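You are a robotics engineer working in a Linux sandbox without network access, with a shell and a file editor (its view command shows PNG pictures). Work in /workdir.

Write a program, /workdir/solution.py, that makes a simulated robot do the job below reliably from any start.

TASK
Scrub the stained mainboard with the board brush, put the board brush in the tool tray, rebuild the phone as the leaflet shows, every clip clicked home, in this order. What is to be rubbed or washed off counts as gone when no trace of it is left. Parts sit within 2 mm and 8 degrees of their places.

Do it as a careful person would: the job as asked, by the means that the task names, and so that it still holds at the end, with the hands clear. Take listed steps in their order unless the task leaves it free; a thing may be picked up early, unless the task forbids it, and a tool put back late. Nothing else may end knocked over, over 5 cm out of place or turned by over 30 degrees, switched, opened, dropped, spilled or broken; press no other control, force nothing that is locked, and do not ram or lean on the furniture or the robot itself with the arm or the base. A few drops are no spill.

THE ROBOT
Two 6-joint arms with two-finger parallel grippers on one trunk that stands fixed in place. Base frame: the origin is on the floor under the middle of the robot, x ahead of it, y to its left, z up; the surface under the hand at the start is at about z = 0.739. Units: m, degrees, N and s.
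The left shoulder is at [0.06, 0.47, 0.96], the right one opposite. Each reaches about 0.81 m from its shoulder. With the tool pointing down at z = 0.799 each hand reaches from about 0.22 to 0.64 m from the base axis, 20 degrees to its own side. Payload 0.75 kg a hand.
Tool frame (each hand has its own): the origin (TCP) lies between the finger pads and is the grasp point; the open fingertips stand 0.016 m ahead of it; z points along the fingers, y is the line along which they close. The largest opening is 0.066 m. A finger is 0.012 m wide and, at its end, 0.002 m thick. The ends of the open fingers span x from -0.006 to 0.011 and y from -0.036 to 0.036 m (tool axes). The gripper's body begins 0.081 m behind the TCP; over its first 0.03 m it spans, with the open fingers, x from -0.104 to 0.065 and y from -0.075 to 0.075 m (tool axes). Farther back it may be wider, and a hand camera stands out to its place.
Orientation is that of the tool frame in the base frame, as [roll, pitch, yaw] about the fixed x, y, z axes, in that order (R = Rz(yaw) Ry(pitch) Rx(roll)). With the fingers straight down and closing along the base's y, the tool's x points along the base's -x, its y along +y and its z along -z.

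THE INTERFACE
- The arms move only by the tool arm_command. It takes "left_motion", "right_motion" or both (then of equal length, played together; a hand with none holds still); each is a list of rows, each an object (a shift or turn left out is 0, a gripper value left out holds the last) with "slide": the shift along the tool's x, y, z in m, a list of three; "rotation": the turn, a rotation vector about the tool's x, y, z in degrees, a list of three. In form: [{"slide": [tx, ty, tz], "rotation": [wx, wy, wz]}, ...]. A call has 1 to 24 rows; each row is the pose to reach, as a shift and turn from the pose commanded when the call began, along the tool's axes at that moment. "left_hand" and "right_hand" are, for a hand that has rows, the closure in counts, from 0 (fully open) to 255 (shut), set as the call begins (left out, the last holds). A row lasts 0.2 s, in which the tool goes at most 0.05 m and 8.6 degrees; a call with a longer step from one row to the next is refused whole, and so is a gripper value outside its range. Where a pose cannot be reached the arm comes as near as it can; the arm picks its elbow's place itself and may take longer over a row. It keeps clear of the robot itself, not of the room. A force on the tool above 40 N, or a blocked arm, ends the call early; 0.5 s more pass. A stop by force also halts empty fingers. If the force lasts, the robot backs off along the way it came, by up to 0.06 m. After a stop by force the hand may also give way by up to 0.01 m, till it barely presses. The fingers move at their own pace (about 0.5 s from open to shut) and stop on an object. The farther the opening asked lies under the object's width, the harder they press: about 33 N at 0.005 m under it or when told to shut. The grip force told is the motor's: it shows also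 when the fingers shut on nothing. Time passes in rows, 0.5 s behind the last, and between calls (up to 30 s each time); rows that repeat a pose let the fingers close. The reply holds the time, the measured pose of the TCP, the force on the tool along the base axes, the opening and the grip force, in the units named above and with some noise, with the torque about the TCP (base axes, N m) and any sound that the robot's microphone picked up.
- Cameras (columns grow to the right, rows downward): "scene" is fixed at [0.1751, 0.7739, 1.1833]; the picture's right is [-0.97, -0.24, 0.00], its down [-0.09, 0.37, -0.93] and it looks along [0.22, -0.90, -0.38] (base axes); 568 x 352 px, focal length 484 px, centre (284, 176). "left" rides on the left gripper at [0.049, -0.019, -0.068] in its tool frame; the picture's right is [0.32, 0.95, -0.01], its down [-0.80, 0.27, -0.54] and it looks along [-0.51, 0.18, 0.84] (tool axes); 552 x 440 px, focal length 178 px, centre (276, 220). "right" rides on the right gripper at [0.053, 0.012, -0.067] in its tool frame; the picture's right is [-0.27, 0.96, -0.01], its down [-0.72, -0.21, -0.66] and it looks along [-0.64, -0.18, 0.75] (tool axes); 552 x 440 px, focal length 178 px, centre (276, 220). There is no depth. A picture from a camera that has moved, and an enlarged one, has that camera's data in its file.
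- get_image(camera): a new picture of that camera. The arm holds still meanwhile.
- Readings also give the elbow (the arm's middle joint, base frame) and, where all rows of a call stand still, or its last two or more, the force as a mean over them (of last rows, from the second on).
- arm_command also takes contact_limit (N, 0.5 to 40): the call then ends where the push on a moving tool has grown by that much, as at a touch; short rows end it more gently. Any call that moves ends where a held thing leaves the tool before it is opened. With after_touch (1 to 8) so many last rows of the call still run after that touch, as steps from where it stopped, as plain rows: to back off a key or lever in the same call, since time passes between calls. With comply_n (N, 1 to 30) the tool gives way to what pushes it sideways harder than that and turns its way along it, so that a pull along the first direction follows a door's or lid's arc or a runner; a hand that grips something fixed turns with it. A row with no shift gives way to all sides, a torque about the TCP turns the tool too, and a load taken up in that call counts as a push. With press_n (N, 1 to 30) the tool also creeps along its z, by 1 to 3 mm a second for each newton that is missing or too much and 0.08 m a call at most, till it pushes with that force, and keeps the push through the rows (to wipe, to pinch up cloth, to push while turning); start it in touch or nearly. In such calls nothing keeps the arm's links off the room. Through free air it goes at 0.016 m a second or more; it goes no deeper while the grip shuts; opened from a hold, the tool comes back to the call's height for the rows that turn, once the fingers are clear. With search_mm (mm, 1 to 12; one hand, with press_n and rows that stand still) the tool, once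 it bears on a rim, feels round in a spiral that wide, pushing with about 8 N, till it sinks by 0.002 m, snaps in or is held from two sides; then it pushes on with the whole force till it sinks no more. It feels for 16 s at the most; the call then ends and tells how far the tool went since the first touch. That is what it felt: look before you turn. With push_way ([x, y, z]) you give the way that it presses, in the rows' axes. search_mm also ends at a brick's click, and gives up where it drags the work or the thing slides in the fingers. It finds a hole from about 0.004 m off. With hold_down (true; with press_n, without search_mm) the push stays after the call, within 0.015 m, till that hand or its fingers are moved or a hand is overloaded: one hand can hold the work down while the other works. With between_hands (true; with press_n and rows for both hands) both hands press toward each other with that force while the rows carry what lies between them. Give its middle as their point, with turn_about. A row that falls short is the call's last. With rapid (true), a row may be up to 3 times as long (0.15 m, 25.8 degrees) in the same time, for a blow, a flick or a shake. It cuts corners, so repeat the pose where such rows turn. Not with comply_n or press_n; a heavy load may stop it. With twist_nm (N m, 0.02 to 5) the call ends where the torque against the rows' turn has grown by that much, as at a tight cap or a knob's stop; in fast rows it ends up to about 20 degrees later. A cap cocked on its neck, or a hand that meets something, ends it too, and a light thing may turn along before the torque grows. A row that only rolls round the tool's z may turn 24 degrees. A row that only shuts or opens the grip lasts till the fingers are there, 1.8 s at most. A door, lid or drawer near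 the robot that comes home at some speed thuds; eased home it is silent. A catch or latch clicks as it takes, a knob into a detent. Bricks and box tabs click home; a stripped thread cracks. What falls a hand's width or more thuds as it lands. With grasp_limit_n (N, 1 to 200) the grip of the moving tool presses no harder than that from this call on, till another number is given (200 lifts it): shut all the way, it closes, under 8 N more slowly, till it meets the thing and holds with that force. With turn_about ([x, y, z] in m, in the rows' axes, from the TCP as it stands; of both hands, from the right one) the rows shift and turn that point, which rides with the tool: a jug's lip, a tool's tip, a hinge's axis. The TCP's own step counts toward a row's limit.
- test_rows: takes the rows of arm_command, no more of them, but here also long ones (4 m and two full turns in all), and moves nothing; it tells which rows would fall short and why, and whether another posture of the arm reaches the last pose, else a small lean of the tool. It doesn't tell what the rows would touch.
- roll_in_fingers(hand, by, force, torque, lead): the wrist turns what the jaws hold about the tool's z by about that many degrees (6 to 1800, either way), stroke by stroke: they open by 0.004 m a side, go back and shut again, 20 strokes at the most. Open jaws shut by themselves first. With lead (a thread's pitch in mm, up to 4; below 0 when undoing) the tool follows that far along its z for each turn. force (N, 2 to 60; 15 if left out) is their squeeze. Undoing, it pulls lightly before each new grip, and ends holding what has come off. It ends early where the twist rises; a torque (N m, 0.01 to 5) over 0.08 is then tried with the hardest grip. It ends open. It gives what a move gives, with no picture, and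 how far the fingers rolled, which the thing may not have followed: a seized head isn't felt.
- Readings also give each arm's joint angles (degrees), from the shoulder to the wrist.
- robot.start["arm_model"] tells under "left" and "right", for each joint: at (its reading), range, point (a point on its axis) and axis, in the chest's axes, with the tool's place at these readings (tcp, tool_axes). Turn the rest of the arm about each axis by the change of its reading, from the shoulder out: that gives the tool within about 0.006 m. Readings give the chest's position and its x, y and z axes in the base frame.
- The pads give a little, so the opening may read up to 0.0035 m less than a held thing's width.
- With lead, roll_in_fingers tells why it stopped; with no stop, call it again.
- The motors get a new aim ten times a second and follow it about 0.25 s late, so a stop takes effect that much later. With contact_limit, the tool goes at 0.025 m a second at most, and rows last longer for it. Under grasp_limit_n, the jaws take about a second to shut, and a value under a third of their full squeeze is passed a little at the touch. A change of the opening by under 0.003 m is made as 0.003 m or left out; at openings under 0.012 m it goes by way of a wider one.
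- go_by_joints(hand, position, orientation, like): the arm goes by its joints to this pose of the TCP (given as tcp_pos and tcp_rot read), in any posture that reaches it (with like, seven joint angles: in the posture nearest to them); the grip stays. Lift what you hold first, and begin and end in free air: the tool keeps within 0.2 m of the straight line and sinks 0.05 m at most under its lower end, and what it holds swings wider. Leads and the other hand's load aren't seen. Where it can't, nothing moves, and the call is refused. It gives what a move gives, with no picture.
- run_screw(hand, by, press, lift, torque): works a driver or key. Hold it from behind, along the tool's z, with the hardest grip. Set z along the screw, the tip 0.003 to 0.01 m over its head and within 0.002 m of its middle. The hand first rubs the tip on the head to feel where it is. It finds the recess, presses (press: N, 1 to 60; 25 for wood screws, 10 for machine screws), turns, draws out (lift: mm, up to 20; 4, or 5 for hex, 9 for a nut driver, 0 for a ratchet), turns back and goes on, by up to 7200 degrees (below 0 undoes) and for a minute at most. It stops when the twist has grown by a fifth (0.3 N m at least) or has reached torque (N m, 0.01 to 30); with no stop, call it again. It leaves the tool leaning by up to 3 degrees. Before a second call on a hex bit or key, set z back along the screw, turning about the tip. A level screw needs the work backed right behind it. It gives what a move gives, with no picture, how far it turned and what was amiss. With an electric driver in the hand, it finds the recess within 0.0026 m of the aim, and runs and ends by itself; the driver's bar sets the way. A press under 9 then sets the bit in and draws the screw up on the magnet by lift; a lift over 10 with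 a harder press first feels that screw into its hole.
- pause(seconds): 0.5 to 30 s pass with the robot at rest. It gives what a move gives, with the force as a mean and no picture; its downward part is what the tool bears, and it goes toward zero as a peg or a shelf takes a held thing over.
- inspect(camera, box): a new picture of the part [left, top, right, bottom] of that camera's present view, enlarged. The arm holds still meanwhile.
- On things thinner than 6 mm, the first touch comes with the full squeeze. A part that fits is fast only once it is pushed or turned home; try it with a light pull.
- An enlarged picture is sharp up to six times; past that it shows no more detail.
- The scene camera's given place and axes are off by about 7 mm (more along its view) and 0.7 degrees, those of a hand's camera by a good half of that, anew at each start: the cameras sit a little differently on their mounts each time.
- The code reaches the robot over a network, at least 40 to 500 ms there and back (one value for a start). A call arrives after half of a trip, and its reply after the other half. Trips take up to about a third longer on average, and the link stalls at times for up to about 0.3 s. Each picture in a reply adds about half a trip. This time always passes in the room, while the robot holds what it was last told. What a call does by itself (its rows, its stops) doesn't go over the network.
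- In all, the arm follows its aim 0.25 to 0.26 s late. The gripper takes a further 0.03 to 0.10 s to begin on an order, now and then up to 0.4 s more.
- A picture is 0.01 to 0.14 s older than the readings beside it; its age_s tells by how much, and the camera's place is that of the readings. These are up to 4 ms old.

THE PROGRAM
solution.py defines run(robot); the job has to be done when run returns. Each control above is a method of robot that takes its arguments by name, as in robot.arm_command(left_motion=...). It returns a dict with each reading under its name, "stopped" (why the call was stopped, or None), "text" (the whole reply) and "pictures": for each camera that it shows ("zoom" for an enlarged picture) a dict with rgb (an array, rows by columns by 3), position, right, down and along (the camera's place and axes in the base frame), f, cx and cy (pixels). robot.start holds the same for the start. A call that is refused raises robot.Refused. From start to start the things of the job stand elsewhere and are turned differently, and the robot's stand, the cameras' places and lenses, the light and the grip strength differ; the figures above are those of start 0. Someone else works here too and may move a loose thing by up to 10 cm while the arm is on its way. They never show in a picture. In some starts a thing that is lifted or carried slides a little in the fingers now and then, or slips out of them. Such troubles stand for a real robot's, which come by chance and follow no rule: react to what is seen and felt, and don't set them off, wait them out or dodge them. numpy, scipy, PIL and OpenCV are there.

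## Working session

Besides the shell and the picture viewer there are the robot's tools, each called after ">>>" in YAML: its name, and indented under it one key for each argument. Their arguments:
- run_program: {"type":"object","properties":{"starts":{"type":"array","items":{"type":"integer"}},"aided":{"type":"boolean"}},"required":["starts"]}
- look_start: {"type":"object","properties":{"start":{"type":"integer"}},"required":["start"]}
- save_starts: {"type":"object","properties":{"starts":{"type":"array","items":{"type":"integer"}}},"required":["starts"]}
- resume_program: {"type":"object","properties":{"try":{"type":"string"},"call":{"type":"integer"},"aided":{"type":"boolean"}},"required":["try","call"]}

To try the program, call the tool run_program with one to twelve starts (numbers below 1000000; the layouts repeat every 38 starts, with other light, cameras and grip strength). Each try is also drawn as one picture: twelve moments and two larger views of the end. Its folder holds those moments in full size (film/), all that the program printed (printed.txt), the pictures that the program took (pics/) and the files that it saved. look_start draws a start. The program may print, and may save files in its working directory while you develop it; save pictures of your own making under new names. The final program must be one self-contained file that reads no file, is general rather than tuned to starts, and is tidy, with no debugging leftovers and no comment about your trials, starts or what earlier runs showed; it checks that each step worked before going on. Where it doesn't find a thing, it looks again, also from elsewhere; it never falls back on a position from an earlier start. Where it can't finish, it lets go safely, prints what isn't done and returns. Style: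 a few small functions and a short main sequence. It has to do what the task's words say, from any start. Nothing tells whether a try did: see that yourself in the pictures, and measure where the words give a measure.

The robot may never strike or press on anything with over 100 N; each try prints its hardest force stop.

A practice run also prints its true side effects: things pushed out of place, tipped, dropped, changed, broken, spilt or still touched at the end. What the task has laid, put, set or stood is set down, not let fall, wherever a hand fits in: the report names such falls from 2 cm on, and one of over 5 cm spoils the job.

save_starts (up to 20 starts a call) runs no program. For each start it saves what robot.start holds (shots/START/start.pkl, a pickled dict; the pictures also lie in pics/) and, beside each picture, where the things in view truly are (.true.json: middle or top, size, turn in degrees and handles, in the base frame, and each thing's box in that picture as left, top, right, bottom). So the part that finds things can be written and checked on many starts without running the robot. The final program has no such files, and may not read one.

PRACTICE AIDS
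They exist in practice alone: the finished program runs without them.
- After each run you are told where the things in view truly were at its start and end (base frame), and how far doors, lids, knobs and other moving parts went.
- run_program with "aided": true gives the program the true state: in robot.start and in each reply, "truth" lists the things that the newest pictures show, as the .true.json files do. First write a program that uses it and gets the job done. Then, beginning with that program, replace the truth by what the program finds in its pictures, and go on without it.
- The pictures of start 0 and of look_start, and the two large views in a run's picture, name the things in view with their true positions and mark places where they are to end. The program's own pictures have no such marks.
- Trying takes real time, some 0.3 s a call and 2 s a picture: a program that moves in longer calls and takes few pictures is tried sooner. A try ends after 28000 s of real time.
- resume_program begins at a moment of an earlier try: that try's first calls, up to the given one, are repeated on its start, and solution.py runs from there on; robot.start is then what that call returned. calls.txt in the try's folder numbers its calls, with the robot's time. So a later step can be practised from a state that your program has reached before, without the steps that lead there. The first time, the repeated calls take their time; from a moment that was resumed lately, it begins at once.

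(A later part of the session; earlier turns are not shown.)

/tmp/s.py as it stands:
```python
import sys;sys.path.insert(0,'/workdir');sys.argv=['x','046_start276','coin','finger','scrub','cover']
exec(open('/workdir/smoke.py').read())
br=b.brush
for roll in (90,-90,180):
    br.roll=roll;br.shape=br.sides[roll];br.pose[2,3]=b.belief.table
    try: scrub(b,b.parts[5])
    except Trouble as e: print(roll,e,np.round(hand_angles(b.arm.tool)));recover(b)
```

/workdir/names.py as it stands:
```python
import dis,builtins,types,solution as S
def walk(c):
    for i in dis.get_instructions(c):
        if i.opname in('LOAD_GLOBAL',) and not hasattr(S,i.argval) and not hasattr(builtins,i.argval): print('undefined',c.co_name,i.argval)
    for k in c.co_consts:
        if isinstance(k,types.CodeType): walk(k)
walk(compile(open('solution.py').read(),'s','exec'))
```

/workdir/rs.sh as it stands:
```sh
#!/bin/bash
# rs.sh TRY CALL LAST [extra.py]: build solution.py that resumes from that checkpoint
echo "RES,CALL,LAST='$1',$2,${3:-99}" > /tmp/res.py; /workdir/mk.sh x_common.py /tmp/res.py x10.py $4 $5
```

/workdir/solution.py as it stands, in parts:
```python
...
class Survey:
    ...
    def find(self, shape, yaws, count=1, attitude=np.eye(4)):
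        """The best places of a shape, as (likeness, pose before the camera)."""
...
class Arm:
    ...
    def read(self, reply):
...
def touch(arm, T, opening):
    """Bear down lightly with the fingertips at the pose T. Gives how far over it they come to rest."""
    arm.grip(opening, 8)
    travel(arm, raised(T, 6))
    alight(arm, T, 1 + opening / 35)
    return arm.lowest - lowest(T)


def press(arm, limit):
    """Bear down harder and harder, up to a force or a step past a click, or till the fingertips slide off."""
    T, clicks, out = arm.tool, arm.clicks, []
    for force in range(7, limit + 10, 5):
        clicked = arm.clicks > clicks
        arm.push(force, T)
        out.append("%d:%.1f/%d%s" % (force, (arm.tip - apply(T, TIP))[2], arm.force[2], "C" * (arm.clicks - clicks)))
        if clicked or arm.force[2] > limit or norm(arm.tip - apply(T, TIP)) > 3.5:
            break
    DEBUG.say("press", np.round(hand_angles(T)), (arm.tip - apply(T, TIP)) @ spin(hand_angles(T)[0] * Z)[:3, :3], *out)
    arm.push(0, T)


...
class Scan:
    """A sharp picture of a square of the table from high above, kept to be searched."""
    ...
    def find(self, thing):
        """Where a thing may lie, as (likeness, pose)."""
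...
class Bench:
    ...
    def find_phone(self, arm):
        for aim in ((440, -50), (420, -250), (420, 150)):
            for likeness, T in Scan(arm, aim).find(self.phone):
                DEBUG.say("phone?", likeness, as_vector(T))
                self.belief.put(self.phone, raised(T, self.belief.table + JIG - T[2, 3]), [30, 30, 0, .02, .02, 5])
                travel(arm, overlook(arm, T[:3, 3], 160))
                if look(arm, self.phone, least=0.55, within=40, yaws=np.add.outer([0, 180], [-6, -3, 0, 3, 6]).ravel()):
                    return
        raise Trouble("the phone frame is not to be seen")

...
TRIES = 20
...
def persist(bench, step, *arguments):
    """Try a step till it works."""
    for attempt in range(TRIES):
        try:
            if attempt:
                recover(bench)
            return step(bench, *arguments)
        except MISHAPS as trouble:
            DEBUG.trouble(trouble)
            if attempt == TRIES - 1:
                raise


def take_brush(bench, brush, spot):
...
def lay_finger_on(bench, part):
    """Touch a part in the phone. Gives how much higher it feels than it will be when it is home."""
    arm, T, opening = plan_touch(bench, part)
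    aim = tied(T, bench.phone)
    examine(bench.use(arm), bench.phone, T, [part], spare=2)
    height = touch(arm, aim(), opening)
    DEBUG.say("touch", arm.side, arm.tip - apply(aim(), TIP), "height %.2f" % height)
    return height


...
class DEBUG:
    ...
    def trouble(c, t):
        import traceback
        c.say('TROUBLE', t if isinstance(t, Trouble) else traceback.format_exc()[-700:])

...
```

```bash
cd /workdir; cat src/b_shapes.py; df -h . | tail -1; du -sh runs
```

```text
# ------------------------------------------------------------------ shapes
# A thing is a list of prisms: (outline, or outline and holes; foot; top; colour).
# A foot of None is a flat face, a colour of None is shiny metal.

def rect(x0, x1, y0, y1, radius=0):
    if not radius:
        return np.array([[x1, y1], [x0, y1], [x0, y0], [x1, y0]], float)
    a = np.radians(np.arange(4)[:, None] * 90 + np.linspace(0, 90, 5))
    centres = rect(x0 + radius, x1 - radius, y0 + radius, y1 - radius)
    return (centres[:, None] + radius * np.stack([np.cos(a), np.sin(a)], -1)).reshape(-1, 2)


def box(length, width, x=0, y=0, radius=0):
    return rect(x - length / 2, x + length / 2, y - width / 2, y + width / 2, radius)


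def disc(diameter, x=0, y=0):
    a = np.arange(32) * np.pi / 16
    return np.stack([x + diameter / 2 * np.cos(a), y + diameter / 2 * np.sin(a)], -1)


def polygon(*numbers):
    return np.array(numbers, float).reshape(-1, 2)


def rings(outline):
    return outline if isinstance(outline, list) else [outline]


def moved(prisms, T):
    return [([ring @ T[:2, :2].T + T[:2, 3] for ring in rings(outline)], None if foot is None else foot + T[2, 3],
             top + T[2, 3], colour) for outline, foot, top, colour in prisms]


class Shape:
    """Points along the edges of some prisms, and a height map that tells which of them an eye sees."""
    CELL = 0.07

    def __init__(self, prisms):
        self.prisms = prisms = sorted(prisms, key=lambda prism: prism[2])
        extent = np.ptp(np.concatenate([rings(prism[0])[0] for prism in prisms]), axis=0).max()
        self.step = np.clip(extent / 60, 0.5, 1.5)
        traces = [self.trace(ring, foot, top) for outline, foot, top, _ in prisms for ring in rings(outline)]
        self.points, self.ways = np.hsplit(np.concatenate(traces), 2)
        self.low, self.high = self.points.min(0), self.points.max(0)
        self.labels = np.zeros(self.cell(self.high + 1).astype(int)[::-1], np.uint8)
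        for label, prism in enumerate(prisms, 1):
            cv2.fillPoly(self.labels, [np.int32(self.cell(ring) * 16) for ring in rings(prism[0])], label, shift=4)
        self.tops = np.array([-1e3] + [prism[2] for prism in prisms])
        self.colours = np.log(12 + np.array([np.full(3, np.nan if c is None else c, float)
                                             for c in [None] + [prism[3] for prism in prisms]]))
        self.face = np.median(self.tops[self.labels[::4, ::4][self.labels[::4, ::4] > 0]])
        self.radius = norm(self.points - self.face * Z, axis=1).max()
        self.hull = np.r_[self.points[::3], self.points[::3] * [1, 1, 0]]

    def trace(self, ring, foot, top):
        """Rows of point and direction along the edges of one wall."""
        sides = np.roll(ring, -1, 0) - ring
        ends, ways = np.cumsum(norm(sides, axis=1)), unit(sides)
        along = np.arange(self.step / 2, ends[-1], self.step)
        i = np.searchsorted(ends, along)
        flat = ring[i] + sides[i] + ways[i] * (along - ends[i])[:, None]
        rows = [np.c_[flat, np.full(len(i), z), ways[i], np.zeros(len(i))] for z in (top, foot) if z is not None]
        if foot is not None:
            rows += [[[*corner, z, *Z]] for corner in ring[::1 + len(ring) // 20]
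                     for z in np.arange(foot + self.step, top - self.step / 2, self.step)]
        return np.concatenate(rows)

    def cell(self, points):
        return (points[..., :2] - self.low[:2] + 1) / self.CELL

    def label(self, points):
        i = (self.cell(points) + 0.5).astype(int)
        rows, columns = self.labels.shape
        return self.labels[i[..., 1].clip(0, rows - 1), i[..., 0].clip(0, columns - 1)]

    def clearance(self, points, margin):
        """How far the lowest of these points is above the shape, were they this far off to any side."""
        tops = np.max([self.tops[self.label(points[..., :2] + shift)] for shift in disc(2 * margin)[::4]], 0)
        return (points[..., 2] - tops).min(-1)

    def corners(self, least=5):
        low, high = np.minimum(self.low, -least), np.maximum(self.high, least)
        return np.c_[rect(low[0], high[0], low[1], high[1]), np.zeros(4)]

    def cast(self, eye, points):
        """For the rays through these points: the prism hit, whether on its side, and how far before the point."""
        axis = np.argmax(abs(eye) * [1, 1, max(2, self.radius / 4)])
        levels = np.arange(self.low[axis] - 0.25, self.high[axis] + 0.5, 0.25)
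        levels = np.union1d(levels, self.tops[1:] if axis == 2 else [])[::-1 if eye[axis] > 0 else 1]
        rays, rows = unit(points - eye), np.arange(len(points))
        depth = (levels - points[:, [axis]]) / rays[:, [axis]]
        samples = points[:, None] + rays[:, None] * depth[..., None]
        labels, z = self.label(samples), samples[..., 2]
        hit = (self.low[2] < z + 1e-4) & (z - 1e-4 < self.tops[labels])
        k = hit.argmax(1)
        label, before = np.where(hit.any(1), labels[rows, k], 0), z[rows, k - 1]
        side = (self.low[2] < before + 1e-4) & (before - 1e-4 < self.tops[label])
        return np.where(before + 1e-4 < self.low[2], label > 0, label), side, np.where(label > 0, -depth[rows, k], -1e3)

    def edges(self, eye):
        """The edge points that the eye sees, their directions and the change of colour across them."""
        across = 0.17 * unit(np.cross(self.points - eye, self.ways))
        (a, side_a, near_a), (b, side_b, near_b) = (self.cast(eye, self.points + s * across) for s in (-1, 1))
        distinct = np.where(side_a & side_b, abs(near_a - near_b) > 1, (a != b) | (side_a != side_b))
        seen = distinct & (abs(np.maximum(near_a, near_b)) < 0.8) & (np.minimum(near_a, near_b) < 0.2)
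        return self.points[seen], self.ways[seen], (self.colours[b] - self.colours[a])[seen]

    def drawing(self, cell, background, attitude):
        """Its colours and its area from above when it is turned so, with the middle of its face in the middle."""
        n = int(self.radius / cell) + 4
        steps = (np.arange(-3 * n, 3 * n) + 0.5) * cell / 3
        points = (np.stack(np.meshgrid(steps, steps), -1) @ attitude[:2, :3] + self.face * Z).reshape(-1, 3)
        label, side = self.cast(1e4 * attitude[2, :3], points)[:2] if tilt(attitude) else (self.label(points), False)
        palette = np.c_[np.exp(self.colours), np.ones(len(self.colours))]
        palette[np.isnan(palette[:, 0]), :3] = PLATE
        palette[0, :3], palette[0, 3] = background, 0
        fine = np.float32(palette)[label]
        fine[side] *= [0.7, 0.7, 0.7, 1]
        return cv2.resize(fine.reshape(6 * n, 6 * n, 4), (2 * n, 2 * n), interpolation=cv2.INTER_AREA)


TIP = np.array([3.2, 0, 17.0])      # the middle of the shut fingers' end, in the tool's axes
TIP_WIDTH = 11.6                    # as far as touching goes
BLADE_END = TIP + [[5, 1.6, 0], [5, 0, 0], [-5, 0, 0], [-5, 1.6, 0]]
BLADE_TAPER = np.array([[.202, .437, -1], [.123, .089, -1], [-.328, .086, -1], [-.25, .437, -1]])


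class Fingers:
    """The outline of the two finger blades at one opening."""
    step, radius = 1.0, np.inf

    def __init__(self, opening):
        self.opening = opening

    def blades(self, length):
        corners = np.r_[BLADE_END, BLADE_END + length * BLADE_TAPER] + self.opening / 2 * Y
        return [corners, corners * [1, -1, 1]]

    def outline(self):
        """Points all round the ends of the blades."""
        rims = np.array([blade[4:] for length in range(0, 12) for blade in self.blades(length)])
        return np.linspace(rims, np.roll(rims, 1, 1), 6).reshape(-1, 3)

    def edges(self, eye):
        points, ways = [], []
        for corners in self.blades(16):
            for a, b in corners[[[0, 4], [0, 1], [1, 5], [1, 2], [2, 6]]]:
                side = (corners - eye) @ unit(np.cross(a - eye, b - a))
                if side.min() > -0.05 or side.max() < 0.05:
                    for along in np.arange(0.8, norm(b - a) - 0.6, self.step):
                        points.append(a + along * unit(b - a))
                        ways.append(-np.sign(side.sum()) * unit(b - a))
        return np.array(points), np.array(ways), np.ones((len(points), 3))


# --------------------------------------------------------------- the phone
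# Each part's axes are those of the phone once it is in: x from the cameras to the charging port.

BLACK, DARK, GREY, PLATE, TRAY_WHITE, WHITE = 25, 48, 130, 170, 215, 245
TEAL, GREEN, BLUE = (35, 85, 105), (40, 110, 65), (55, 90, 170)
GOLD, ORANGE, COPPER = (190, 160, 60), (210, 125, 55), (170, 115, 55)
FLOOR = 3.4         # the inside of the frame, over the top of the jig
JIG, POST, TRAY = 20.0, 13.0, 4.0   # heights over the table

JIG_TOP = [(box(193.3, 109.3, radius=1), None, -0.1, 70)] + [prism for corner in rect(-1, 1, -1, 1) for prism in (
    (disc(5.9, 89, 47) * corner, None, 0.9, PLATE),
    (polygon(61, 36, 77, 36, 77, 20, 82, 20, 82, 41, 61, 41) * corner, -0.1, 6.5, COPPER))]

FRAME = (
    [(box(147, 65, radius=3.5), None, FLOOR, GREY), ([box(152, 70, radius=6), box(147, 65, radius=3.5)], None, 8.8, DARK),
     (rect(-52, -32, -22, 6), None, FLOOR + .02, ORANGE),
     (rect(-20, 46, -19, -9), None, FLOOR + .02, WHITE), (rect(-20, 46, 17, 27), None, FLOOR + .02, WHITE)]
    + [([box(length + 2, width + 2, x, y), box(length, width, x, y)], FLOOR, FLOOR + 1.8, 35)
       for length, width, x, y in ((14, 14, -63.5, 22), (12, 12, -48, 22), (9, 9, -67, 6.5),
                                   (8.5, 15, -67, -8), (11, 11, -67, -24))]
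    + [(rect(*rib), FLOOR, FLOOR + 2.4, 35)
       for rib in ((-60.3, -59.3, -32.5, 12.8), (-25.55, -24.55, -25, 32.5), (51, 52, -25, 32.5),
                   (-25, 51, -25, -24), (52, 73.5, 3.5, 4.5))])


def camera(width, body, barrel, height, lens, colour):
    return [(box(width, width), 0, body, colour), (disc(barrel), body, height, DARK),
            (disc(lens), None, height + .02, 36)]


def capped(outline, height, colour, cap, cap_colour):
    return [(outline, 0, height, colour), (cap, None, height + .02, cap_colour)]


PRISMS = {
    "selfie camera": camera(7.72, 2.6, 5.8, 4.7, 3.64, DARK),
    "coin motor": capped(disc(9.68), 3.55, None, disc(7.5), BLUE),
    "earpiece": capped(box(7.4, 13.8, radius=.5), 3.5, DARK, box(4.45, 10.05), PLATE),
    "wide camera": camera(10.75, 4.4, 8.75, 6.3, 5.15, GOLD),
    "main camera": camera(12.7, 4.5, 10.3, 6.6, 6.15, None),
    "stained mainboard": [
        (polygon(3.65, 32.2, -10.45, 32.2, -10.45, 13.3, -29.35, 13.3, -29.35, -32.2, 29.35, -32.2, 29.35, -25.2,
                 3.65, -25.2), None, 2.1, TEAL),
        (box(10.5, 15, -3.6, 22.4), None, 3.3, PLATE), (box(12.8, 12.8, -19.7, -22.2), None, 3.3, PLATE),
        (box(11.85, 3.95, -20.2, 9), None, 3.15, GOLD), (box(5.5, 4.75, 25.05, -28.7), 2.1, 3.3, DARK)],
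    "loudspeaker": capped(box(20, 26.6, radius=3), 4.45, DARK, box(13.1, 18.1), PLATE),
    "charging board": [
        (box(19.85, 34.85, radius=3), None, 2, GREEN), (box(5.05, 6, -5.5, 10.95), None, 2.9, GOLD),
        (box(6.1, 4.6, -5.5, -13.75), 2, 2.85, DARK), (box(7.4, 8.6, 6.05, 10.5, 1), 2, 3.5, PLATE)],
    "flat battery": capped(box(74.6, 55.4, radius=.5), 4.9, DARK, rect(-37.3, -30.45, -27.7, 27.7), GOLD),
    "link ribbon": [(box(54.3, 6), None, 1.35, ORANGE)] + [(box(5.9, 6, x), 0, 1.55, None) for x in (-30.1, 30.1)],
    "board shield": [
        (polygon(16.2, 29.85, 2.6, 29.85, 2.6, 12.95, -16.2, 12.95, -16.2, -29.85, 16.2, -29.85), 0, 1, WHITE),
        ([disc(13.95, 6.3), disc(12.55, 6.3)], None, 1.3, DARK)]
    + [(box(2, .55, x, y), None, 1.3, DARK) for x, y in ((12.9, 26.9), (12.9, -26.9), (-12.7, -26.9), (-12.7, 10))],
    "fingerprint sensor": capped(disc(11.4), 1.7, None, disc(10.05), BLUE),
    "back cover": [([box(150.6, 69.6, radius=6), rect(-69.95, -41.1, 14.8, 28.9, 1), disc(13, -35.4)],
                    None, 1.6, BLUE)],
    "camera bezel": [(box(33.95, 19, radius=4), 0.2, 1.65, DARK)]
    + [prism for x in (-8, 8) for prism in ((disc(11.2, x), None, 2, PLATE), (disc(8.25, x), None, 2.1, BLACK))],
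}

BRUSH_PLAN = [np.r_[side, side[::-1] * [1, -1]] for side in (
    polygon(89.4, 1.5, 88, 3.3, 85, 4.8, 78, 5.8, 70, 5.8, 63, 5, 59, 3.1, 50, 3, 35, 3.4),
    polygon(35, 3.4, 20, 4.5, 12, 5.8, 4, 6.6, -12, 5.8, -30, 6.7),
    polygon(-30, 6.7, -47, 7.3, -60, 7.1, -75, 6.4, -85, 5, -89.3, 2.2))]
BRUSH_PROFILE = polygon(-89.4, 6.5, -85, 7.9, -70, 9.8, -50, 11.4, -11, 13.4, 2, 15.2, 45, 15.9, 80, 15.3, 89.4, 14,
                        89.4, 12, 85, 11, 45, 11.2, 30, 10.2, 15, 8, 3, 5.3, -12, 4.7, -50, .9, -70, -.2, -85, 0,
                        -89.4, 2) - [0, 9]
BRUSH_SIDES = {     # by how far it has rolled
    0: [(part, None, top, ORANGE) for part, top in zip(BRUSH_PLAN, (13.5, 10.6, 7.6))]
    + [(rect(-70.5, -11, -4.2, 4.2, 1), None, 13, WHITE)],
    180: [(part, None, 6, ORANGE) for part in BRUSH_PLAN] + [(rect(64, 88, -4.5, 4.5, 3), None, 14, PLATE)],
    **{90 * side: [(BRUSH_PROFILE * [1, -side], None, 7.5, ORANGE), (rect(64, 88, -9, 2) * [1, -side], None, 10, PLATE)]
       for side in (-1, 1)}}
PRISMS["board brush"] = BRUSH_SIDES[0]
BRISTLES = {0: pose([81, 0, 0.3], -3 * Y),     # where they bear: with their edge, if the brush was found on its side
            **{90 * side: pose([81, 9 * side, 1.5], 38 * side * X) @ spin(-5 * Y) for side in (-1, 1)}}
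BOARD_MIDDLE = np.array([-11, -9.5, 3.1])
/dev/vda        252G   34G   49G  41% /
32G	runs
```

```bash
cd /workdir; cat > tidy.py <<'EOF'
"""build the self-contained solution without the debugging statements: tidy.py [target]"""
import ast, sys
text = ''.join(open('src/%s.py' % n).read() for n in 'a_math b_shapes c_vision d_parts e_arm f_plan g_hand h_bench i_job'.split())
text = text.replace('DEBUG.trouble(trouble)\n            if attempt == TRIES - 1:\n                raise\n',
                    'if attempt == TRIES - 1:\n                raise\n            print(f"Trying again, as {trouble}.")\n')
drop = set()
for node in ast.walk(ast.parse(text)):
    if isinstance(node, ast.Expr) and ast.unparse(node).startswith(('DEBUG.', 'out.append')):
        drop |= set(range(node.lineno, node.end_lineno + 1))
text = ''.join(l for k, l in enumerate(text.splitlines(True), 1) if k not in drop)
for a, b in [("T, clicks, out = arm.tool, arm.clicks, []", "T, clicks = arm.tool, arm.clicks"),
             ("for likeness, T in Scan(arm, aim).find(self.phone):", "for _, T in Scan(arm, aim).find(self.phone):"),
             ("    height = touch(arm, aim(), opening)\n    return height\n", "    return touch(arm, aim(), opening)\n")]:
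    assert text.count(a) == 1, a
    text = text.replace(a, b)
assert 'DEBUG' not in text
open(sys.argv[1] if sys.argv[1:] else 'solution.py', 'w').write(text)
# names that are never used
tree = ast.parse(text)
loads = {n.id for n in ast.walk(tree) if isinstance(n, ast.Name) and isinstance(n.ctx, ast.Load)} | {n.attr for n in ast.walk(tree) if isinstance(n, ast.Attribute) and isinstance(n.ctx, ast.Load)}
for n in ast.walk(tree):
    name = n.name if isinstance(n, (ast.FunctionDef, ast.ClassDef)) else n.id if isinstance(n, ast.Name) else n.attr if isinstance(n, ast.Attribute) else (n.asname or n.name) if isinstance(n, ast.alias) else None
    if name and name not in loads and not name.startswith('_'): print('unused', name, getattr(n, 'lineno', ''))
for f in ast.walk(tree):
    if isinstance(f, ast.FunctionDef):
        used = {n.id for n in ast.walk(f) if isinstance(n, ast.Name) and isinstance(n.ctx, ast.Load)}
        for n in ast.walk(f):
            name = n.id if isinstance(n, ast.Name) else n.arg if isinstance(n, ast.arg) else None
            if name and name not in used and name not in ('_', 'self'): print('unused in', f.name, name)
print(len(text.splitlines()), 'lines, longest', max(map(len, text.splitlines())))
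EOF
python3 tidy.py /tmp/tidy_solution.py; ./rs.sh x 0; python3 names.py; timeout 250 python3 -u smoke.py 046_start295
```

```text
unused run 2281
unused squeeze 1003
unused in candidates likeness
2293 lines, longest 132
scrubbing the stained mainboard the board brush gives way in the fingers 1s
fitting the selfie camera the selfie camera does not come away freely 4s
fitting the coin motor the coin motor is not at its seat 5s
fitting the earpiece the earpiece is not at its seat 5s
fitting the wide camera the wide camera is not at its seat 5s
fitting the main camera the main camera is not at its seat 5s
fitting the stained mainboard the stained mainboard does not come away freely 3s
fitting the loudspeaker the loudspeaker is not at its seat 5s
fitting the charging board the charging board is not at its seat 4s
fitting the flat battery the flat battery is not at its seat 2s
fitting the link ribbon the link ribbon is not at its seat 2s
fitting the board shield the board shield is not at its seat 5s
fitting the fingerprint sensor the fingerprint sensor does not come away freely 2s
fitting the back cover the back cover is not at its seat 4s
fitting the camera bezel the camera bezel is not at its seat 3s
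```

>>> run_program:
  starts: [420,424,426,429,432,434,436,437,441,442,443,445]
  aided: true

```text
start 420: the program ran to its end; ended at 5274 s after 3495 calls; force stops 1, the hardest at 89 N; side effects: none; picture: runs/049_start420/film.png
truly, at the start (base frame, m): board brush middle [0.33, -0.02, 0.748], turned -95.0 degrees; stained mainboard middle [0.451, 0.106, 0.755], turned -101.0 degrees; tool tray top [0.24, -0.353, 0.744], turned -109.0 degrees; coin motor middle [0.48, -0.028, 0.755], turned 76.0 degrees; charging board middle [0.479, 0.03, 0.755], turned 67.0 degrees; flat battery middle [0.411, -0.424, 0.755], turned 58.0 degrees; main camera middle [0.514, 0.232, 0.743], turned 80.0 degrees; loudspeaker middle [0.413, 0.034, 0.755], turned -114.0 degrees; link ribbon middle [0.33, -0.403, 0.753], turned 78.0 degrees; board shield middle [0.335, -0.515, 0.753], turned 83.0 degrees; fingerprint sensor middle [0.405, -0.017, 0.754], turned -101.0 degrees; back cover middle [0.478, -0.496, 0.756], turned -116.0 degrees; camera bezel middle [0.398, -0.534, 0.753], turned 73.0 degrees; phone frame middle [0.453, -0.208, 0.765], turned -54.0 degrees; phone jig middle [0.453, -0.208, 0.753], turned -54.0 degrees; tool tray middle [0.24, -0.353, 0.75], turned -109.0 degrees
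truly, at the end (base frame, m): board brush middle [0.24, -0.352, 0.752], turned -109.0 degrees; stained mainboard middle [0.436, -0.185, 0.765], turned -54.0 degrees; tool tray top [0.24, -0.353, 0.744], turned -109.0 degrees; charging board middle [0.478, -0.268, 0.765], turned -55.0 degrees; flat battery middle [0.464, -0.217, 0.765], turned -54.0 degrees; loudspeaker middle [0.505, -0.248, 0.765], turned -54.0 degrees; link ribbon middle [0.446, -0.246, 0.767], turned 126.0 degrees; board shield middle [0.428, -0.174, 0.767], turned -54.0 degrees; fingerprint sensor middle [0.432, -0.179, 0.769], turned -107.0 degrees; back cover middle [0.453, -0.208, 0.769], turned -54.0 degrees; camera bezel middle [0.438, -0.15, 0.771], turned 125.0 degrees; tool tray middle [0.24, -0.353, 0.75], turned -109.0 degrees; large parts tray middle [0.403, -0.476, 0.748], turned -102.0 degrees; phone frame middle [0.453, -0.208, 0.765], turned -54.0 degrees; phone jig middle [0.453, -0.208, 0.753], turned -54.0 degrees; grey barrel plug middle [0.406, -0.685, 0.745], turned 80.0 degrees

start 424: the program ran to its end; ended at 3981 s after 2823 calls; force stops 0; side effects: none; picture: runs/049_start424/film.png
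truly, at the start (base frame, m): board brush middle [0.297, 0.163, 0.746], turned -87.0 degrees; stained mainboard middle [0.393, 0.324, 0.753], turned -68.0 degrees; tool tray top [0.363, -0.141, 0.742], turned -81.0 degrees; coin motor middle [0.49, 0.222, 0.753], turned 103.0 degrees; charging board middle [0.455, 0.266, 0.754], turned -58.0 degrees; flat battery middle [0.543, -0.145, 0.754], turned -76.0 degrees; main camera middle [0.252, 0.15, 0.742], turned -59.0 degrees; wide camera middle [0.318, 0.267, 0.742], turned -46.0 degrees; loudspeaker middle [0.404, 0.244, 0.754], turned -43.0 degrees; link ribbon middle [0.458, -0.152, 0.752], turned 98.0 degrees; board shield middle [0.501, -0.262, 0.752], turned 127.0 degrees; fingerprint sensor middle [0.422, 0.199, 0.753], turned 109.0 degrees; back cover middle [0.631, -0.194, 0.755], turned 92.0 degrees; camera bezel middle [0.572, -0.254, 0.752], turned 76.0 degrees; tool tray middle [0.363, -0.141, 0.748], turned -81.0 degrees; small parts tray middle [0.453, 0.295, 0.746], turned -68.0 degrees
truly, at the end (base frame, m): board brush middle [0.37, -0.165, 0.75], turned -80.0 degrees; tool tray top [0.367, -0.163, 0.743], turned -81.0 degrees; main camera middle [0.495, 0.111, 0.765], turned -79.0 degrees; wide camera middle [0.498, 0.096, 0.765], turned 12.0 degrees; board shield middle [0.478, 0.086, 0.766], turned -78.0 degrees; fingerprint sensor middle [0.479, 0.08, 0.768], turned 121.0 degrees; back cover middle [0.486, 0.044, 0.768], turned -78.0 degrees; camera bezel middle [0.496, 0.104, 0.77], turned 102.0 degrees; small parts tray middle [0.454, 0.295, 0.746], turned -68.0 degrees; screen cloth middle [0.483, 0.555, 0.76], its own corners [[0.582, 0.584, 0.745], [0.54, 0.595, 0.74], [0.386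, 0.604, 0.74], [0.518, 0.456, 0.746]], 24% lying open; tool tray middle [0.367, -0.163, 0.748], turned -81.0 degrees; grey barrel plug middle [0.625, -0.405, 0.744], turned 102.0 degrees; red banana plug middle [0.626, -0.425, 0.744], turned 102.0 degrees; large parts tray middle [0.557, -0.2, 0.747], turned -83.0 degrees; yellow banana plug middle [0.63, -0.444, 0.744], turned 102.0 degrees; black banana plug middle [0.634, -0.464, 0.744], turned 102.0 degrees

start 426: the program ran to its end; ended at 2760 s after 2259 calls; force stops 0; side effects: none; picture: runs/049_start426/film.png
truly, at the start (base frame, m): board brush middle [0.315, 0.104, 0.755], turned -83.0 degrees; stained mainboard middle [0.425, 0.298, 0.762], turned -79.0 degrees; tool tray top [0.315, -0.17, 0.751], turned -87.0 degrees; charging board middle [0.479, 0.228, 0.762], turned -106.0 degrees; flat battery middle [0.494, -0.207, 0.763], turned -68.0 degrees; main camera middle [0.244, 0.343, 0.75], turned 83.0 degrees; loudspeaker middle [0.418, 0.219, 0.762], turned 94.0 degrees; link ribbon middle [0.414, -0.214, 0.761], turned 96.0 degrees; board shield middle [0.453, -0.321, 0.761], turned -80.0 degrees; fingerprint sensor middle [0.426, 0.166, 0.761], turned -79.0 degrees; back cover middle [0.584, -0.254, 0.764], turned 98.0 degrees; camera bezel middle [0.521, -0.314, 0.761], turned -69.0 degrees; tool tray middle [0.315, -0.17, 0.757], turned -87.0 degrees; phone frame middle [0.489, 0.001, 0.772], turned -89.0 degrees; phone jig middle [0.489, 0.001, 0.76], turned -89.0 degrees; small parts tray middle [0.479, 0.258, 0.755], turned -79.0 degrees
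truly, at the end (base frame, m): board brush middle [0.319, -0.171, 0.759], turned -87.0 degrees; tool tray top [0.315, -0.17, 0.751], turned -87.0 degrees; main camera middle [0.511, 0.064, 0.774], turned -89.0 degrees; wide camera middle [0.511, 0.048, 0.773], turned -90.0 degrees; board shield middle [0.489, 0.043, 0.774], turned -88.0 degrees; fingerprint sensor middle [0.49, 0.036, 0.776], turned -65.0 degrees; back cover middle [0.49, 0.0, 0.776], turned -89.0 degrees; camera bezel middle [0.511, 0.057, 0.778], turned -89.0 degrees; small parts tray middle [0.48, 0.257, 0.755], turned -79.0 degrees; screen cloth middle [0.543, 0.505, 0.769], its own corners [[0.645, 0.52, 0.754], [0.606, 0.537, 0.749], [0.454, 0.567, 0.748], [0.564, 0.403, 0.754]], 24% lying open; large parts tray middle [0.506, -0.262, 0.756], turned -84.0 degrees; tool tray middle [0.315, -0.17, 0.757], turned -87.0 degrees; grey barrel plug middle [0.566, -0.403, 0.752], turned 69.0 degrees; red banana plug middle [0.552, -0.484, 0.752], turned 94.0 degrees; yellow banana plug middle [0.554, -0.504, 0.752], turned 94.0 degrees; black banana plug middle [0.555, -0.524, 0.752], turned 94.0 degrees

start 429: the program ran to its end; ended at 3720 s after 2660 calls; force stops 1, the hardest at 40 N; side effects: none; picture: runs/049_start429/film.png
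truly, at the start (base frame, m): board brush middle [0.372, 0.144, 0.742], turned -94.0 degrees; stained mainboard middle [0.466, 0.304, 0.749], turned -88.0 degrees; tool tray top [0.333, -0.143, 0.738], turned -95.0 degrees; earpiece middle [0.587, 0.178, 0.749], turned 111.0 degrees; charging board middle [0.508, 0.236, 0.749], turned 97.0 degrees; flat battery middle [0.513, -0.222, 0.749], turned 90.0 degrees; main camera middle [0.452, 0.207, 0.741], turned 69.0 degrees; wide camera middle [0.362, 0.01, 0.737], turned -41.0 degrees; loudspeaker middle [0.445, 0.228, 0.749], turned -87.0 degrees; link ribbon middle [0.435, -0.25, 0.748], turned 108.0 degrees; board shield middle [0.5, -0.345, 0.748], turned 96.0 degrees; fingerprint sensor middle [0.449, 0.174, 0.748], turned -88.0 degrees; back cover middle [0.605, -0.253, 0.751], turned -77.0 degrees; camera bezel middle [0.566, -0.325, 0.748], turned 128.0 degrees; small parts tray middle [0.513, 0.257, 0.741], turned -88.0 degrees; tool tray middle [0.333, -0.143, 0.744], turned -95.0 degrees
truly, at the end (base frame, m): board brush middle [0.329, -0.143, 0.744], turned -100.0 degrees; tool tray top [0.333, -0.143, 0.738], turned -95.0 degrees; main camera middle [0.511, 0.047, 0.76], turned 96.0 degrees; wide camera middle [0.513, 0.032, 0.76], turned 8.0 degrees; board shield middle [0.492, 0.024, 0.761], turned -86.0 degrees; fingerprint sensor middle [0.492, 0.018, 0.763], turned -51.0 degrees; back cover middle [0.496, -0.018, 0.763], turned -84.0 degrees; camera bezel middle [0.512, 0.04, 0.765], turned 96.0 degrees; small parts tray middle [0.514, 0.257, 0.741], turned -88.0 degrees; large parts tray middle [0.538, -0.277, 0.742], turned -72.0 degrees; grey barrel plug middle [0.583, -0.413, 0.739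], turned 129.0 degrees; screen cloth middle [0.576, 0.495, 0.755], its own corners [[0.679, 0.508, 0.74], [0.639, 0.525, 0.735], [0.488, 0.559, 0.735], [0.595, 0.392, 0.741]], 24% lying open; tool tray middle [0.333, -0.143, 0.744], turned -95.0 degrees; red banana plug middle [0.562, -0.495, 0.739], turned 93.0 degrees; yellow banana plug middle [0.563, -0.515, 0.739], turned 93.0 degrees; black banana plug middle [0.564, -0.535, 0.739], turned 93.0 degrees

start 432: the program ran to its end; ended at 4436 s after 3138 calls; force stops 0; side effects: none; picture: runs/049_start432/film.png
truly, at the start (base frame, m): board brush middle [0.376, 0.057, 0.748], turned -95.0 degrees; stained mainboard middle [0.497, 0.239, 0.754], turned -87.0 degrees; tool tray top [0.367, -0.202, 0.744], turned -92.0 degrees; charging board middle [0.538, 0.168, 0.755], turned 69.0 degrees; flat battery middle [0.556, -0.278, 0.755], turned 95.0 degrees; main camera middle [0.326, 0.208, 0.743], turned -146.0 degrees; wide camera middle [0.419, -0.006, 0.743], turned -115.0 degrees; loudspeaker middle [0.476, 0.161, 0.755], turned -60.0 degrees; link ribbon middle [0.477, -0.29, 0.754], turned 98.0 degrees; board shield middle [0.519, -0.393, 0.753], turned 117.0 degrees; fingerprint sensor middle [0.481, 0.108, 0.754], turned -87.0 degrees; back cover middle [0.643, -0.322, 0.757], turned 90.0 degrees; camera bezel middle [0.588, -0.383, 0.754], turned 88.0 degrees; tool tray middle [0.367, -0.202, 0.75], turned -92.0 degrees; phone frame middle [0.539, -0.073, 0.764], turned -74.0 degrees; phone jig middle [0.539, -0.073, 0.753], turned -74.0 degrees
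truly, at the end (base frame, m): board brush middle [0.372, -0.201, 0.752], turned -93.0 degrees; stained mainboard middle [0.53, -0.045, 0.764], turned -73.0 degrees; tool tray top [0.367, -0.202, 0.744], turned -92.0 degrees; earpiece middle [0.512, -0.012, 0.765], turned 106.0 degrees; coin motor middle [0.497, -0.016, 0.765], turned -122.0 degrees; charging board middle [0.543, -0.138, 0.765], turned -74.0 degrees; flat battery middle [0.546, -0.085, 0.765], turned -73.0 degrees; main camera middle [0.542, -0.006, 0.766], turned 17.0 degrees; wide camera middle [0.546, -0.021, 0.766], turned -163.0 degrees; selfie camera middle [0.526, -0.007, 0.765], turned 107.0 degrees; loudspeaker middle [0.574, -0.128, 0.765], turned -74.0 degrees; link ribbon middle [0.519, -0.106, 0.767], turned 106.0 degrees; board shield middle [0.526, -0.033, 0.767], turned -75.0 degrees; fingerprint sensor middle [0.528, -0.039, 0.769], turned -39.0 degrees; back cover middle [0.538, -0.073, 0.769], turned -74.0 degrees; camera bezel middle [0.544, -0.013, 0.771], turned 106.0 degrees

start 434: the program ran to its end; ended at 3480 s after 2829 calls; force stops 0; side effects: none; picture: runs/049_start434/film.png
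truly, at the start (base frame, m): board brush middle [0.386, 0.091, 0.75], turned -90.0 degrees; stained mainboard middle [0.505, 0.31, 0.757], turned -87.0 degrees; tool tray top [0.391, -0.138, 0.746], turned -87.0 degrees; charging board middle [0.547, 0.234, 0.757], turned 83.0 degrees; flat battery middle [0.562, -0.203, 0.758], turned 90.0 degrees; main camera middle [0.587, 0.331, 0.749], turned 168.0 degrees; wide camera middle [0.437, 0.062, 0.745], turned 53.0 degrees; loudspeaker middle [0.488, 0.236, 0.757], turned -73.0 degrees; link ribbon middle [0.48, -0.209, 0.756], turned 91.0 degrees; board shield middle [0.511, -0.313, 0.756], turned 67.0 degrees; fingerprint sensor middle [0.49, 0.181, 0.756], turned 117.0 degrees; back cover middle [0.637, -0.262, 0.759], turned 82.0 degrees; camera bezel middle [0.572, -0.313, 0.756], turned 77.0 degrees; tool tray middle [0.391, -0.138, 0.752], turned -87.0 degrees; small parts tray middle [0.552, 0.262, 0.749], turned -87.0 degrees; phone frame middle [0.544, 0.004, 0.766], turned -101.0 degrees
truly, at the end (base frame, m): board brush middle [0.395, -0.14, 0.754], turned -88.0 degrees; tool tray top [0.391, -0.138, 0.746], turned -87.0 degrees; main camera middle [0.576, 0.062, 0.768], turned 79.0 degrees; wide camera middle [0.574, 0.046, 0.768], turned 170.0 degrees; board shield middle [0.551, 0.045, 0.769], turned -97.0 degrees; fingerprint sensor middle [0.55, 0.039, 0.771], turned 66.0 degrees; back cover middle [0.543, 0.003, 0.771], turned -101.0 degrees; camera bezel middle [0.575, 0.054, 0.773], turned 86.0 degrees; small parts tray middle [0.553, 0.263, 0.749], turned -88.0 degrees; large parts tray middle [0.563, -0.262, 0.751], turned -89.0 degrees; grey barrel plug middle [0.604, -0.429, 0.747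], turned 84.0 degrees; red banana plug middle [0.588, -0.489, 0.747], turned 91.0 degrees; tool tray middle [0.391, -0.138, 0.752], turned -87.0 degrees; yellow banana plug middle [0.588, -0.509, 0.747], turned 91.0 degrees; black banana plug middle [0.588, -0.529, 0.747], turned 91.0 degrees; blue banana plug middle [0.589, -0.549, 0.747], turned 91.0 degrees

start 436: the program ran to its end; ended at 5673 s after 3856 calls; force stops 0; side effects: none; picture: runs/049_start436/film.png
truly, at the start (base frame, m): board brush middle [0.33, -0.04, 0.744], turned -66.0 degrees; stained mainboard middle [0.328, 0.178, 0.751], turned -56.0 degrees; tool tray top [0.422, -0.287, 0.74], turned -58.0 degrees; charging board middle [0.405, 0.138, 0.751], turned 124.0 degrees; flat battery middle [0.632, -0.259, 0.752], turned 113.0 degrees; wide camera middle [0.327, 0.102, 0.743], turned 174.0 degrees; loudspeaker middle [0.354, 0.1, 0.751], turned -37.0 degrees; link ribbon middle [0.572, -0.315, 0.751], turned 130.0 degrees; board shield middle [0.665, -0.377, 0.751], turned 114.0 degrees; fingerprint sensor middle [0.38, 0.061, 0.75], turned 139.0 degrees; back cover middle [0.726, -0.253, 0.754], turned 116.0 degrees; camera bezel middle [0.709, -0.337, 0.751], turned 137.0 degrees; small parts tray middle [0.393, 0.161, 0.744], turned -57.0 degrees; phone frame middle [0.52, -0.065, 0.761], turned -116.0 degrees; screen cloth middle [0.334, 0.405, 0.758], its own corners [[0.418, 0.466, 0.743], [0.375, 0.462, 0.738], [0.226, 0.418, 0.737], [0.401, 0.324, 0.743]], 24% lying open; phone jig middle [0.52, -0.065, 0.749], turned -116.0 degrees
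truly, at the end (base frame, m): board brush middle [0.426, -0.286, 0.748], turned -58.0 degrees; stained mainboard middle [0.534, -0.038, 0.761], turned -116.0 degrees; tool tray top [0.422, -0.287, 0.74], turned -58.0 degrees; earpiece middle [0.544, -0.001, 0.761], turned -116.0 degrees; coin motor middle [0.529, 0.005, 0.761], turned -151.0 degrees; charging board middle [0.481, -0.115, 0.761], turned -118.0 degrees; flat battery middle [0.632, -0.26, 0.752], turned 115.0 degrees; main camera middle [0.569, -0.018, 0.763], turned -116.0 degrees; wide camera middle [0.562, -0.032, 0.762], turned 155.0 degrees; selfie camera middle [0.556, -0.008, 0.762], turned -30.0 degrees; loudspeaker middle [0.51, -0.129, 0.762], turned -115.0 degrees; link ribbon middle [0.484, -0.076, 0.763], turned 64.0 degrees; board shield middle [0.54, -0.027, 0.763], turned -115.0 degrees; fingerprint sensor middle [0.537, -0.033, 0.765], turned 151.0 degrees; back cover middle [0.521, -0.065, 0.765], turned -116.0 degrees; camera bezel middle [0.566, -0.025, 0.767], turned -111.0 degrees

start 437: the program ran to its end; ended at 3424 s after 2440 calls; force stops 0; side effects: none; picture: runs/049_start437/film.png
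truly, at the start (base frame, m): board brush middle [0.34, 0.102, 0.747], turned -76.0 degrees; stained mainboard middle [0.414, 0.317, 0.754], turned -78.0 degrees; tool tray top [0.381, -0.151, 0.743], turned -83.0 degrees; charging board middle [0.464, 0.254, 0.754], turned 94.0 degrees; flat battery middle [0.569, -0.194, 0.754], turned -108.0 degrees; loudspeaker middle [0.409, 0.241, 0.754], turned 111.0 degrees; link ribbon middle [0.483, -0.206, 0.753], turned 99.0 degrees; board shield middle [0.535, -0.313, 0.753], turned 108.0 degrees; fingerprint sensor middle [0.419, 0.184, 0.753], turned 85.0 degrees; back cover middle [0.656, -0.234, 0.756], turned -93.0 degrees; camera bezel middle [0.592, -0.306, 0.753], turned -92.0 degrees; tool tray middle [0.381, -0.151, 0.75], turned -83.0 degrees; phone frame middle [0.513, 0.02, 0.764], turned -41.0 degrees; phone jig middle [0.513, 0.02, 0.752], turned -41.0 degrees; small parts tray middle [0.468, 0.278, 0.747], turned -78.0 degrees; large parts tray middle [0.578, -0.249, 0.748], turned -81.0 degrees
truly, at the end (base frame, m): board brush middle [0.39, -0.15, 0.751], turned -84.0 degrees; stained mainboard middle [0.491, 0.039, 0.764], turned -41.0 degrees; tool tray top [0.381, -0.151, 0.743], turned -83.0 degrees; earpiece middle [0.458, 0.058, 0.764], turned -41.0 degrees; coin motor middle [0.447, 0.045, 0.764], turned 161.0 degrees; charging board middle [0.552, -0.033, 0.764], turned -41.0 degrees; flat battery middle [0.526, 0.013, 0.764], turned -41.0 degrees; main camera middle [0.48, 0.078, 0.765], turned -41.0 degrees; wide camera middle [0.492, 0.067, 0.765], turned 139.0 degrees; selfie camera middle [0.467, 0.068, 0.764], turned -41.0 degrees; loudspeaker middle [0.573, -0.008, 0.764],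 turned -42.0 degrees; link ribbon middle [0.514, -0.019, 0.766], turned 139.0 degrees; board shield middle [0.481, 0.047, 0.766], turned -39.0 degrees; fingerprint sensor middle [0.486, 0.043, 0.768], turned 117.0 degrees; back cover middle [0.513, 0.019, 0.768], turned -41.0 degrees; camera bezel middle [0.486, 0.073, 0.77], turned -41.0 degrees

start 441: the program ran to its end; ended at 3261 s after 2595 calls; force stops 0; side effects: none; picture: runs/049_start441/film.png
truly, at the start (base frame, m): board brush middle [0.267, 0.131, 0.758], turned -79.0 degrees; stained mainboard middle [0.356, 0.355, 0.764], turned -73.0 degrees; tool tray top [0.348, -0.111, 0.754], turned -83.0 degrees; earpiece middle [0.502, 0.266, 0.765], turned -57.0 degrees; coin motor middle [0.446, 0.245, 0.765], turned 95.0 degrees; charging board middle [0.414, 0.295, 0.765], turned -61.0 degrees; flat battery middle [0.532, -0.132, 0.765], turned 98.0 degrees; main camera middle [0.352, 0.224, 0.757], turned 169.0 degrees; wide camera middle [0.544, 0.165, 0.753], turned 107.0 degrees; loudspeaker middle [0.357, 0.282, 0.765], turned 93.0 degrees; link ribbon middle [0.452, -0.144, 0.763], turned 99.0 degrees; board shield middle [0.498, -0.244, 0.763], turned 90.0 degrees; fingerprint sensor middle [0.374, 0.226, 0.764], turned 107.0 degrees; back cover middle [0.613, -0.176, 0.766], turned 99.0 degrees; camera bezel middle [0.555, -0.237, 0.764], turned 94.0 degrees; tool tray middle [0.348, -0.111, 0.76], turned -83.0 degrees
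truly, at the end (base frame, m): board brush middle [0.354, -0.114, 0.762], turned -82.0 degrees; stained mainboard middle [0.445, 0.085, 0.774], turned -31.0 degrees; tool tray top [0.348, -0.111, 0.754], turned -83.0 degrees; earpiece middle [0.408, 0.097, 0.775], turned -32.0 degrees; coin motor middle [0.4, 0.084, 0.775], turned 92.0 degrees; charging board middle [0.516, 0.024, 0.775], turned -33.0 degrees; flat battery middle [0.484, 0.066, 0.775], turned -31.0 degrees; main camera middle [0.427, 0.121, 0.776], turned 148.0 degrees; wide camera middle [0.44, 0.113, 0.776], turned 58.0 degrees; selfie camera middle [0.416, 0.11, 0.775], turned 58.0 degrees; loudspeaker middle [0.533, 0.052, 0.775], turned -31.0 degrees; link ribbon middle [0.477, 0.032, 0.777], turned 148.0 degrees; board shield middle [0.434, 0.092, 0.777], turned -31.0 degrees; fingerprint sensor middle [0.439, 0.088, 0.779], turned 111.0 degrees; back cover middle [0.47, 0.069, 0.779], turned -32.0 degrees; camera bezel middle [0.434, 0.118, 0.781], turned 148.0 degrees

start 442: the program ran to its end; ended at 4575 s after 2837 calls; force stops 0; side effects: none; picture: runs/049_start442/film.png
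truly, at the start (base frame, m): board brush middle [0.26, 0.066, 0.743], turned -80.0 degrees; stained mainboard middle [0.385, 0.223, 0.75], turned -79.0 degrees; tool tray top [0.313, -0.239, 0.74], turned -83.0 degrees; charging board middle [0.441, 0.156, 0.751], turned -109.0 degrees; flat battery middle [0.504, -0.264, 0.751], turned -65.0 degrees; main camera middle [0.453, 0.344, 0.739], turned 76.0 degrees; wide camera middle [0.34, 0.018, 0.739], turned -164.0 degrees; loudspeaker middle [0.38, 0.147, 0.751], turned 104.0 degrees; link ribbon middle [0.424, -0.271, 0.749], turned 95.0 degrees; board shield middle [0.467, -0.386, 0.749], turned -76.0 degrees; back cover middle [0.591, -0.312, 0.753], turned -90.0 degrees; camera bezel middle [0.528, -0.377, 0.75], turned -79.0 degrees; tool tray middle [0.313, -0.239, 0.746], turned -83.0 degrees; small parts tray middle [0.439, 0.183, 0.743], turned -79.0 degrees; phone frame middle [0.466, -0.073, 0.76], turned -87.0 degrees; phone jig middle [0.466, -0.073, 0.749], turned -87.0 degrees
truly, at the end (base frame, m): board brush middle [0.319, -0.244, 0.748], turned -83.0 degrees; stained mainboard middle [0.465, -0.044, 0.76], turned -87.0 degrees; tool tray top [0.313, -0.239, 0.74], turned -83.0 degrees; earpiece middle [0.455, -0.007, 0.76], turned 93.0 degrees; coin motor middle [0.439, -0.008, 0.76], turned -3.0 degrees; charging board middle [0.455, -0.136, 0.761], turned -87.0 degrees; flat battery middle [0.472, -0.087, 0.761], turned -87.0 degrees; wide camera middle [0.486, -0.024, 0.762], turned -177.0 degrees; loudspeaker middle [0.488, -0.135, 0.761], turned 93.0 degrees; link ribbon middle [0.44, -0.101, 0.763], turned 93.0 degrees; board shield middle [0.464, -0.031, 0.763], turned -87.0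 degrees; fingerprint sensor middle [0.465, -0.037, 0.765], turned 133.0 degrees; back cover middle [0.466, -0.073, 0.765], turned -87.0 degrees; camera bezel middle [0.486, -0.016, 0.767], turned 91.0 degrees; screen cloth middle [0.493, 0.432, 0.757], its own corners [[0.6, 0.456, 0.742], [0.559, 0.472, 0.737], [0.4, 0.497, 0.736], [0.518, 0.315, 0.749]], 27% lying open; tool tray middle [0.313, -0.239, 0.746], turned -83.0 degrees

start 443: the program ran to its end; ended at 3819 s after 2375 calls; force stops 0; side effects: none; picture: runs/049_start443/film.png
truly, at the start (base frame, m): board brush middle [0.343, 0.107, 0.751], turned -71.0 degrees; stained mainboard middle [0.423, 0.325, 0.758], turned -83.0 degrees; tool tray top [0.363, -0.157, 0.747], turned -82.0 degrees; coin motor middle [0.497, 0.201, 0.758], turned 88.0 degrees; charging board middle [0.473, 0.258, 0.758], turned 115.0 degrees; flat battery middle [0.56, -0.192, 0.759], turned 101.0 degrees; main camera middle [0.399, 0.106, 0.747], turned -153.0 degrees; wide camera middle [0.392, 0.428, 0.746], turned -60.0 degrees; loudspeaker middle [0.412, 0.245, 0.759], turned 79.0 degrees; link ribbon middle [0.482, -0.205, 0.757], turned 100.0 degrees; board shield middle [0.533, -0.303, 0.757], turned -73.0 degrees; fingerprint sensor middle [0.414, 0.193, 0.757], turned 94.0 degrees; back cover middle [0.642, -0.234, 0.76], turned 93.0 degrees; tool tray middle [0.363, -0.157, 0.753], turned -82.0 degrees; phone frame middle [0.507, 0.025, 0.768], turned -99.0 degrees; phone jig middle [0.507, 0.025, 0.757], turned -99.0 degrees
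truly, at the end (base frame, m): board brush middle [0.367, -0.156, 0.755], turned -82.0 degrees; tool tray top [0.363, -0.157, 0.747], turned -82.0 degrees; main camera middle [0.539, 0.084, 0.77], turned -99.0 degrees; wide camera middle [0.536, 0.068, 0.77], turned 80.0 degrees; board shield middle [0.514, 0.066, 0.771], turned -98.0 degrees; fingerprint sensor middle [0.513, 0.06, 0.772], turned 115.0 degrees; back cover middle [0.507, 0.025, 0.772], turned -99.0 degrees; camera bezel middle [0.538, 0.076, 0.775], turned -99.0 degrees; small parts tray middle [0.475, 0.281, 0.751], turned -83.0 degrees; screen cloth middle [0.528, 0.529, 0.765], its own corners [[0.628, 0.553, 0.75], [0.587, 0.566, 0.745], [0.433, 0.583, 0.744], [0.557, 0.429, 0.75]], 24% lying open; tool tray middle [0.363, -0.157, 0.753], turned -82.0 degrees; grey barrel plug middle [0.617, -0.436, 0.748], turned 99.0 degrees; large parts tray middle [0.576, -0.246, 0.752], turned -80.0 degrees; red banana plug middle [0.616, -0.457, 0.748], turned 99.0 degrees; yellow banana plug middle [0.619, -0.477, 0.748], turned 99.0 degrees; black banana plug middle [0.622, -0.496, 0.748], turned 99.0 degrees

start 445: the program ran to its end; ended at 5318 s after 4117 calls; force stops 0; side effects: none; picture: runs/049_start445/film.png
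truly, at the start (base frame, m): board brush middle [0.285, 0.066, 0.741], turned -94.0 degrees; stained mainboard middle [0.426, 0.24, 0.748], turned -93.0 degrees; tool tray top [0.287, -0.187, 0.737], turned -99.0 degrees; charging board middle [0.465, 0.162, 0.748], turned 107.0 degrees; flat battery middle [0.464, -0.278, 0.749], turned -96.0 degrees; main camera middle [0.407, 0.097, 0.741], turned 28.0 degrees; wide camera middle [0.372, -0.078, 0.736], turned -103.0 degrees; selfie camera middle [0.478, 0.108, 0.749], turned -98.0 degrees; loudspeaker middle [0.398, 0.165, 0.749], turned -68.0 degrees; link ribbon middle [0.372, -0.276, 0.747], turned -95.0 degrees; board shield middle [0.401, -0.395, 0.747], turned -107.0 degrees; fingerprint sensor middle [0.398, 0.114, 0.747], turned -94.0 degrees; back cover middle [0.535, -0.338, 0.75], turned 81.0 degrees; camera bezel middle [0.463, -0.395, 0.747], turned 85.0 degrees; tool tray middle [0.287, -0.187, 0.743], turned -99.0 degrees; phone frame middle [0.459, -0.074, 0.758], turned -95.0 degrees
truly, at the end (base frame, m): board brush middle [0.295, -0.188, 0.745], turned -99.0 degrees; stained mainboard middle [0.462, -0.044, 0.758], turned -95.0 degrees; tool tray top [0.287, -0.187, 0.737], turned -99.0 degrees; charging board middle [0.44, -0.135, 0.758], turned -95.0 degrees; flat battery middle [0.462, -0.088, 0.759], turned -95.0 degrees; main camera middle [0.486, -0.013, 0.76], turned -95.0 degrees; loudspeaker middle [0.472, -0.138, 0.759], turned -95.0 degrees; link ribbon middle [0.429, -0.098, 0.76], turned -95.0 degrees; board shield middle [0.439, -0.265, 0.744], turned -109.0 degrees; fingerprint sensor middle [0.396, 0.114, 0.743], turned -128.0 degrees; back cover middle [0.534,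 -0.336, 0.75], turned 81.0 degrees; camera bezel middle [0.462, -0.393, 0.747], turned 85.0 degrees; large parts tray middle [0.458, -0.336, 0.742], turned -93.0 degrees; grey barrel plug middle [0.475, -0.547, 0.738], turned 86.0 degrees; tool tray middle [0.287, -0.187, 0.743], turned -99.0 degrees; red banana plug middle [0.469, -0.566, 0.738], turned 86.0 degrees
```

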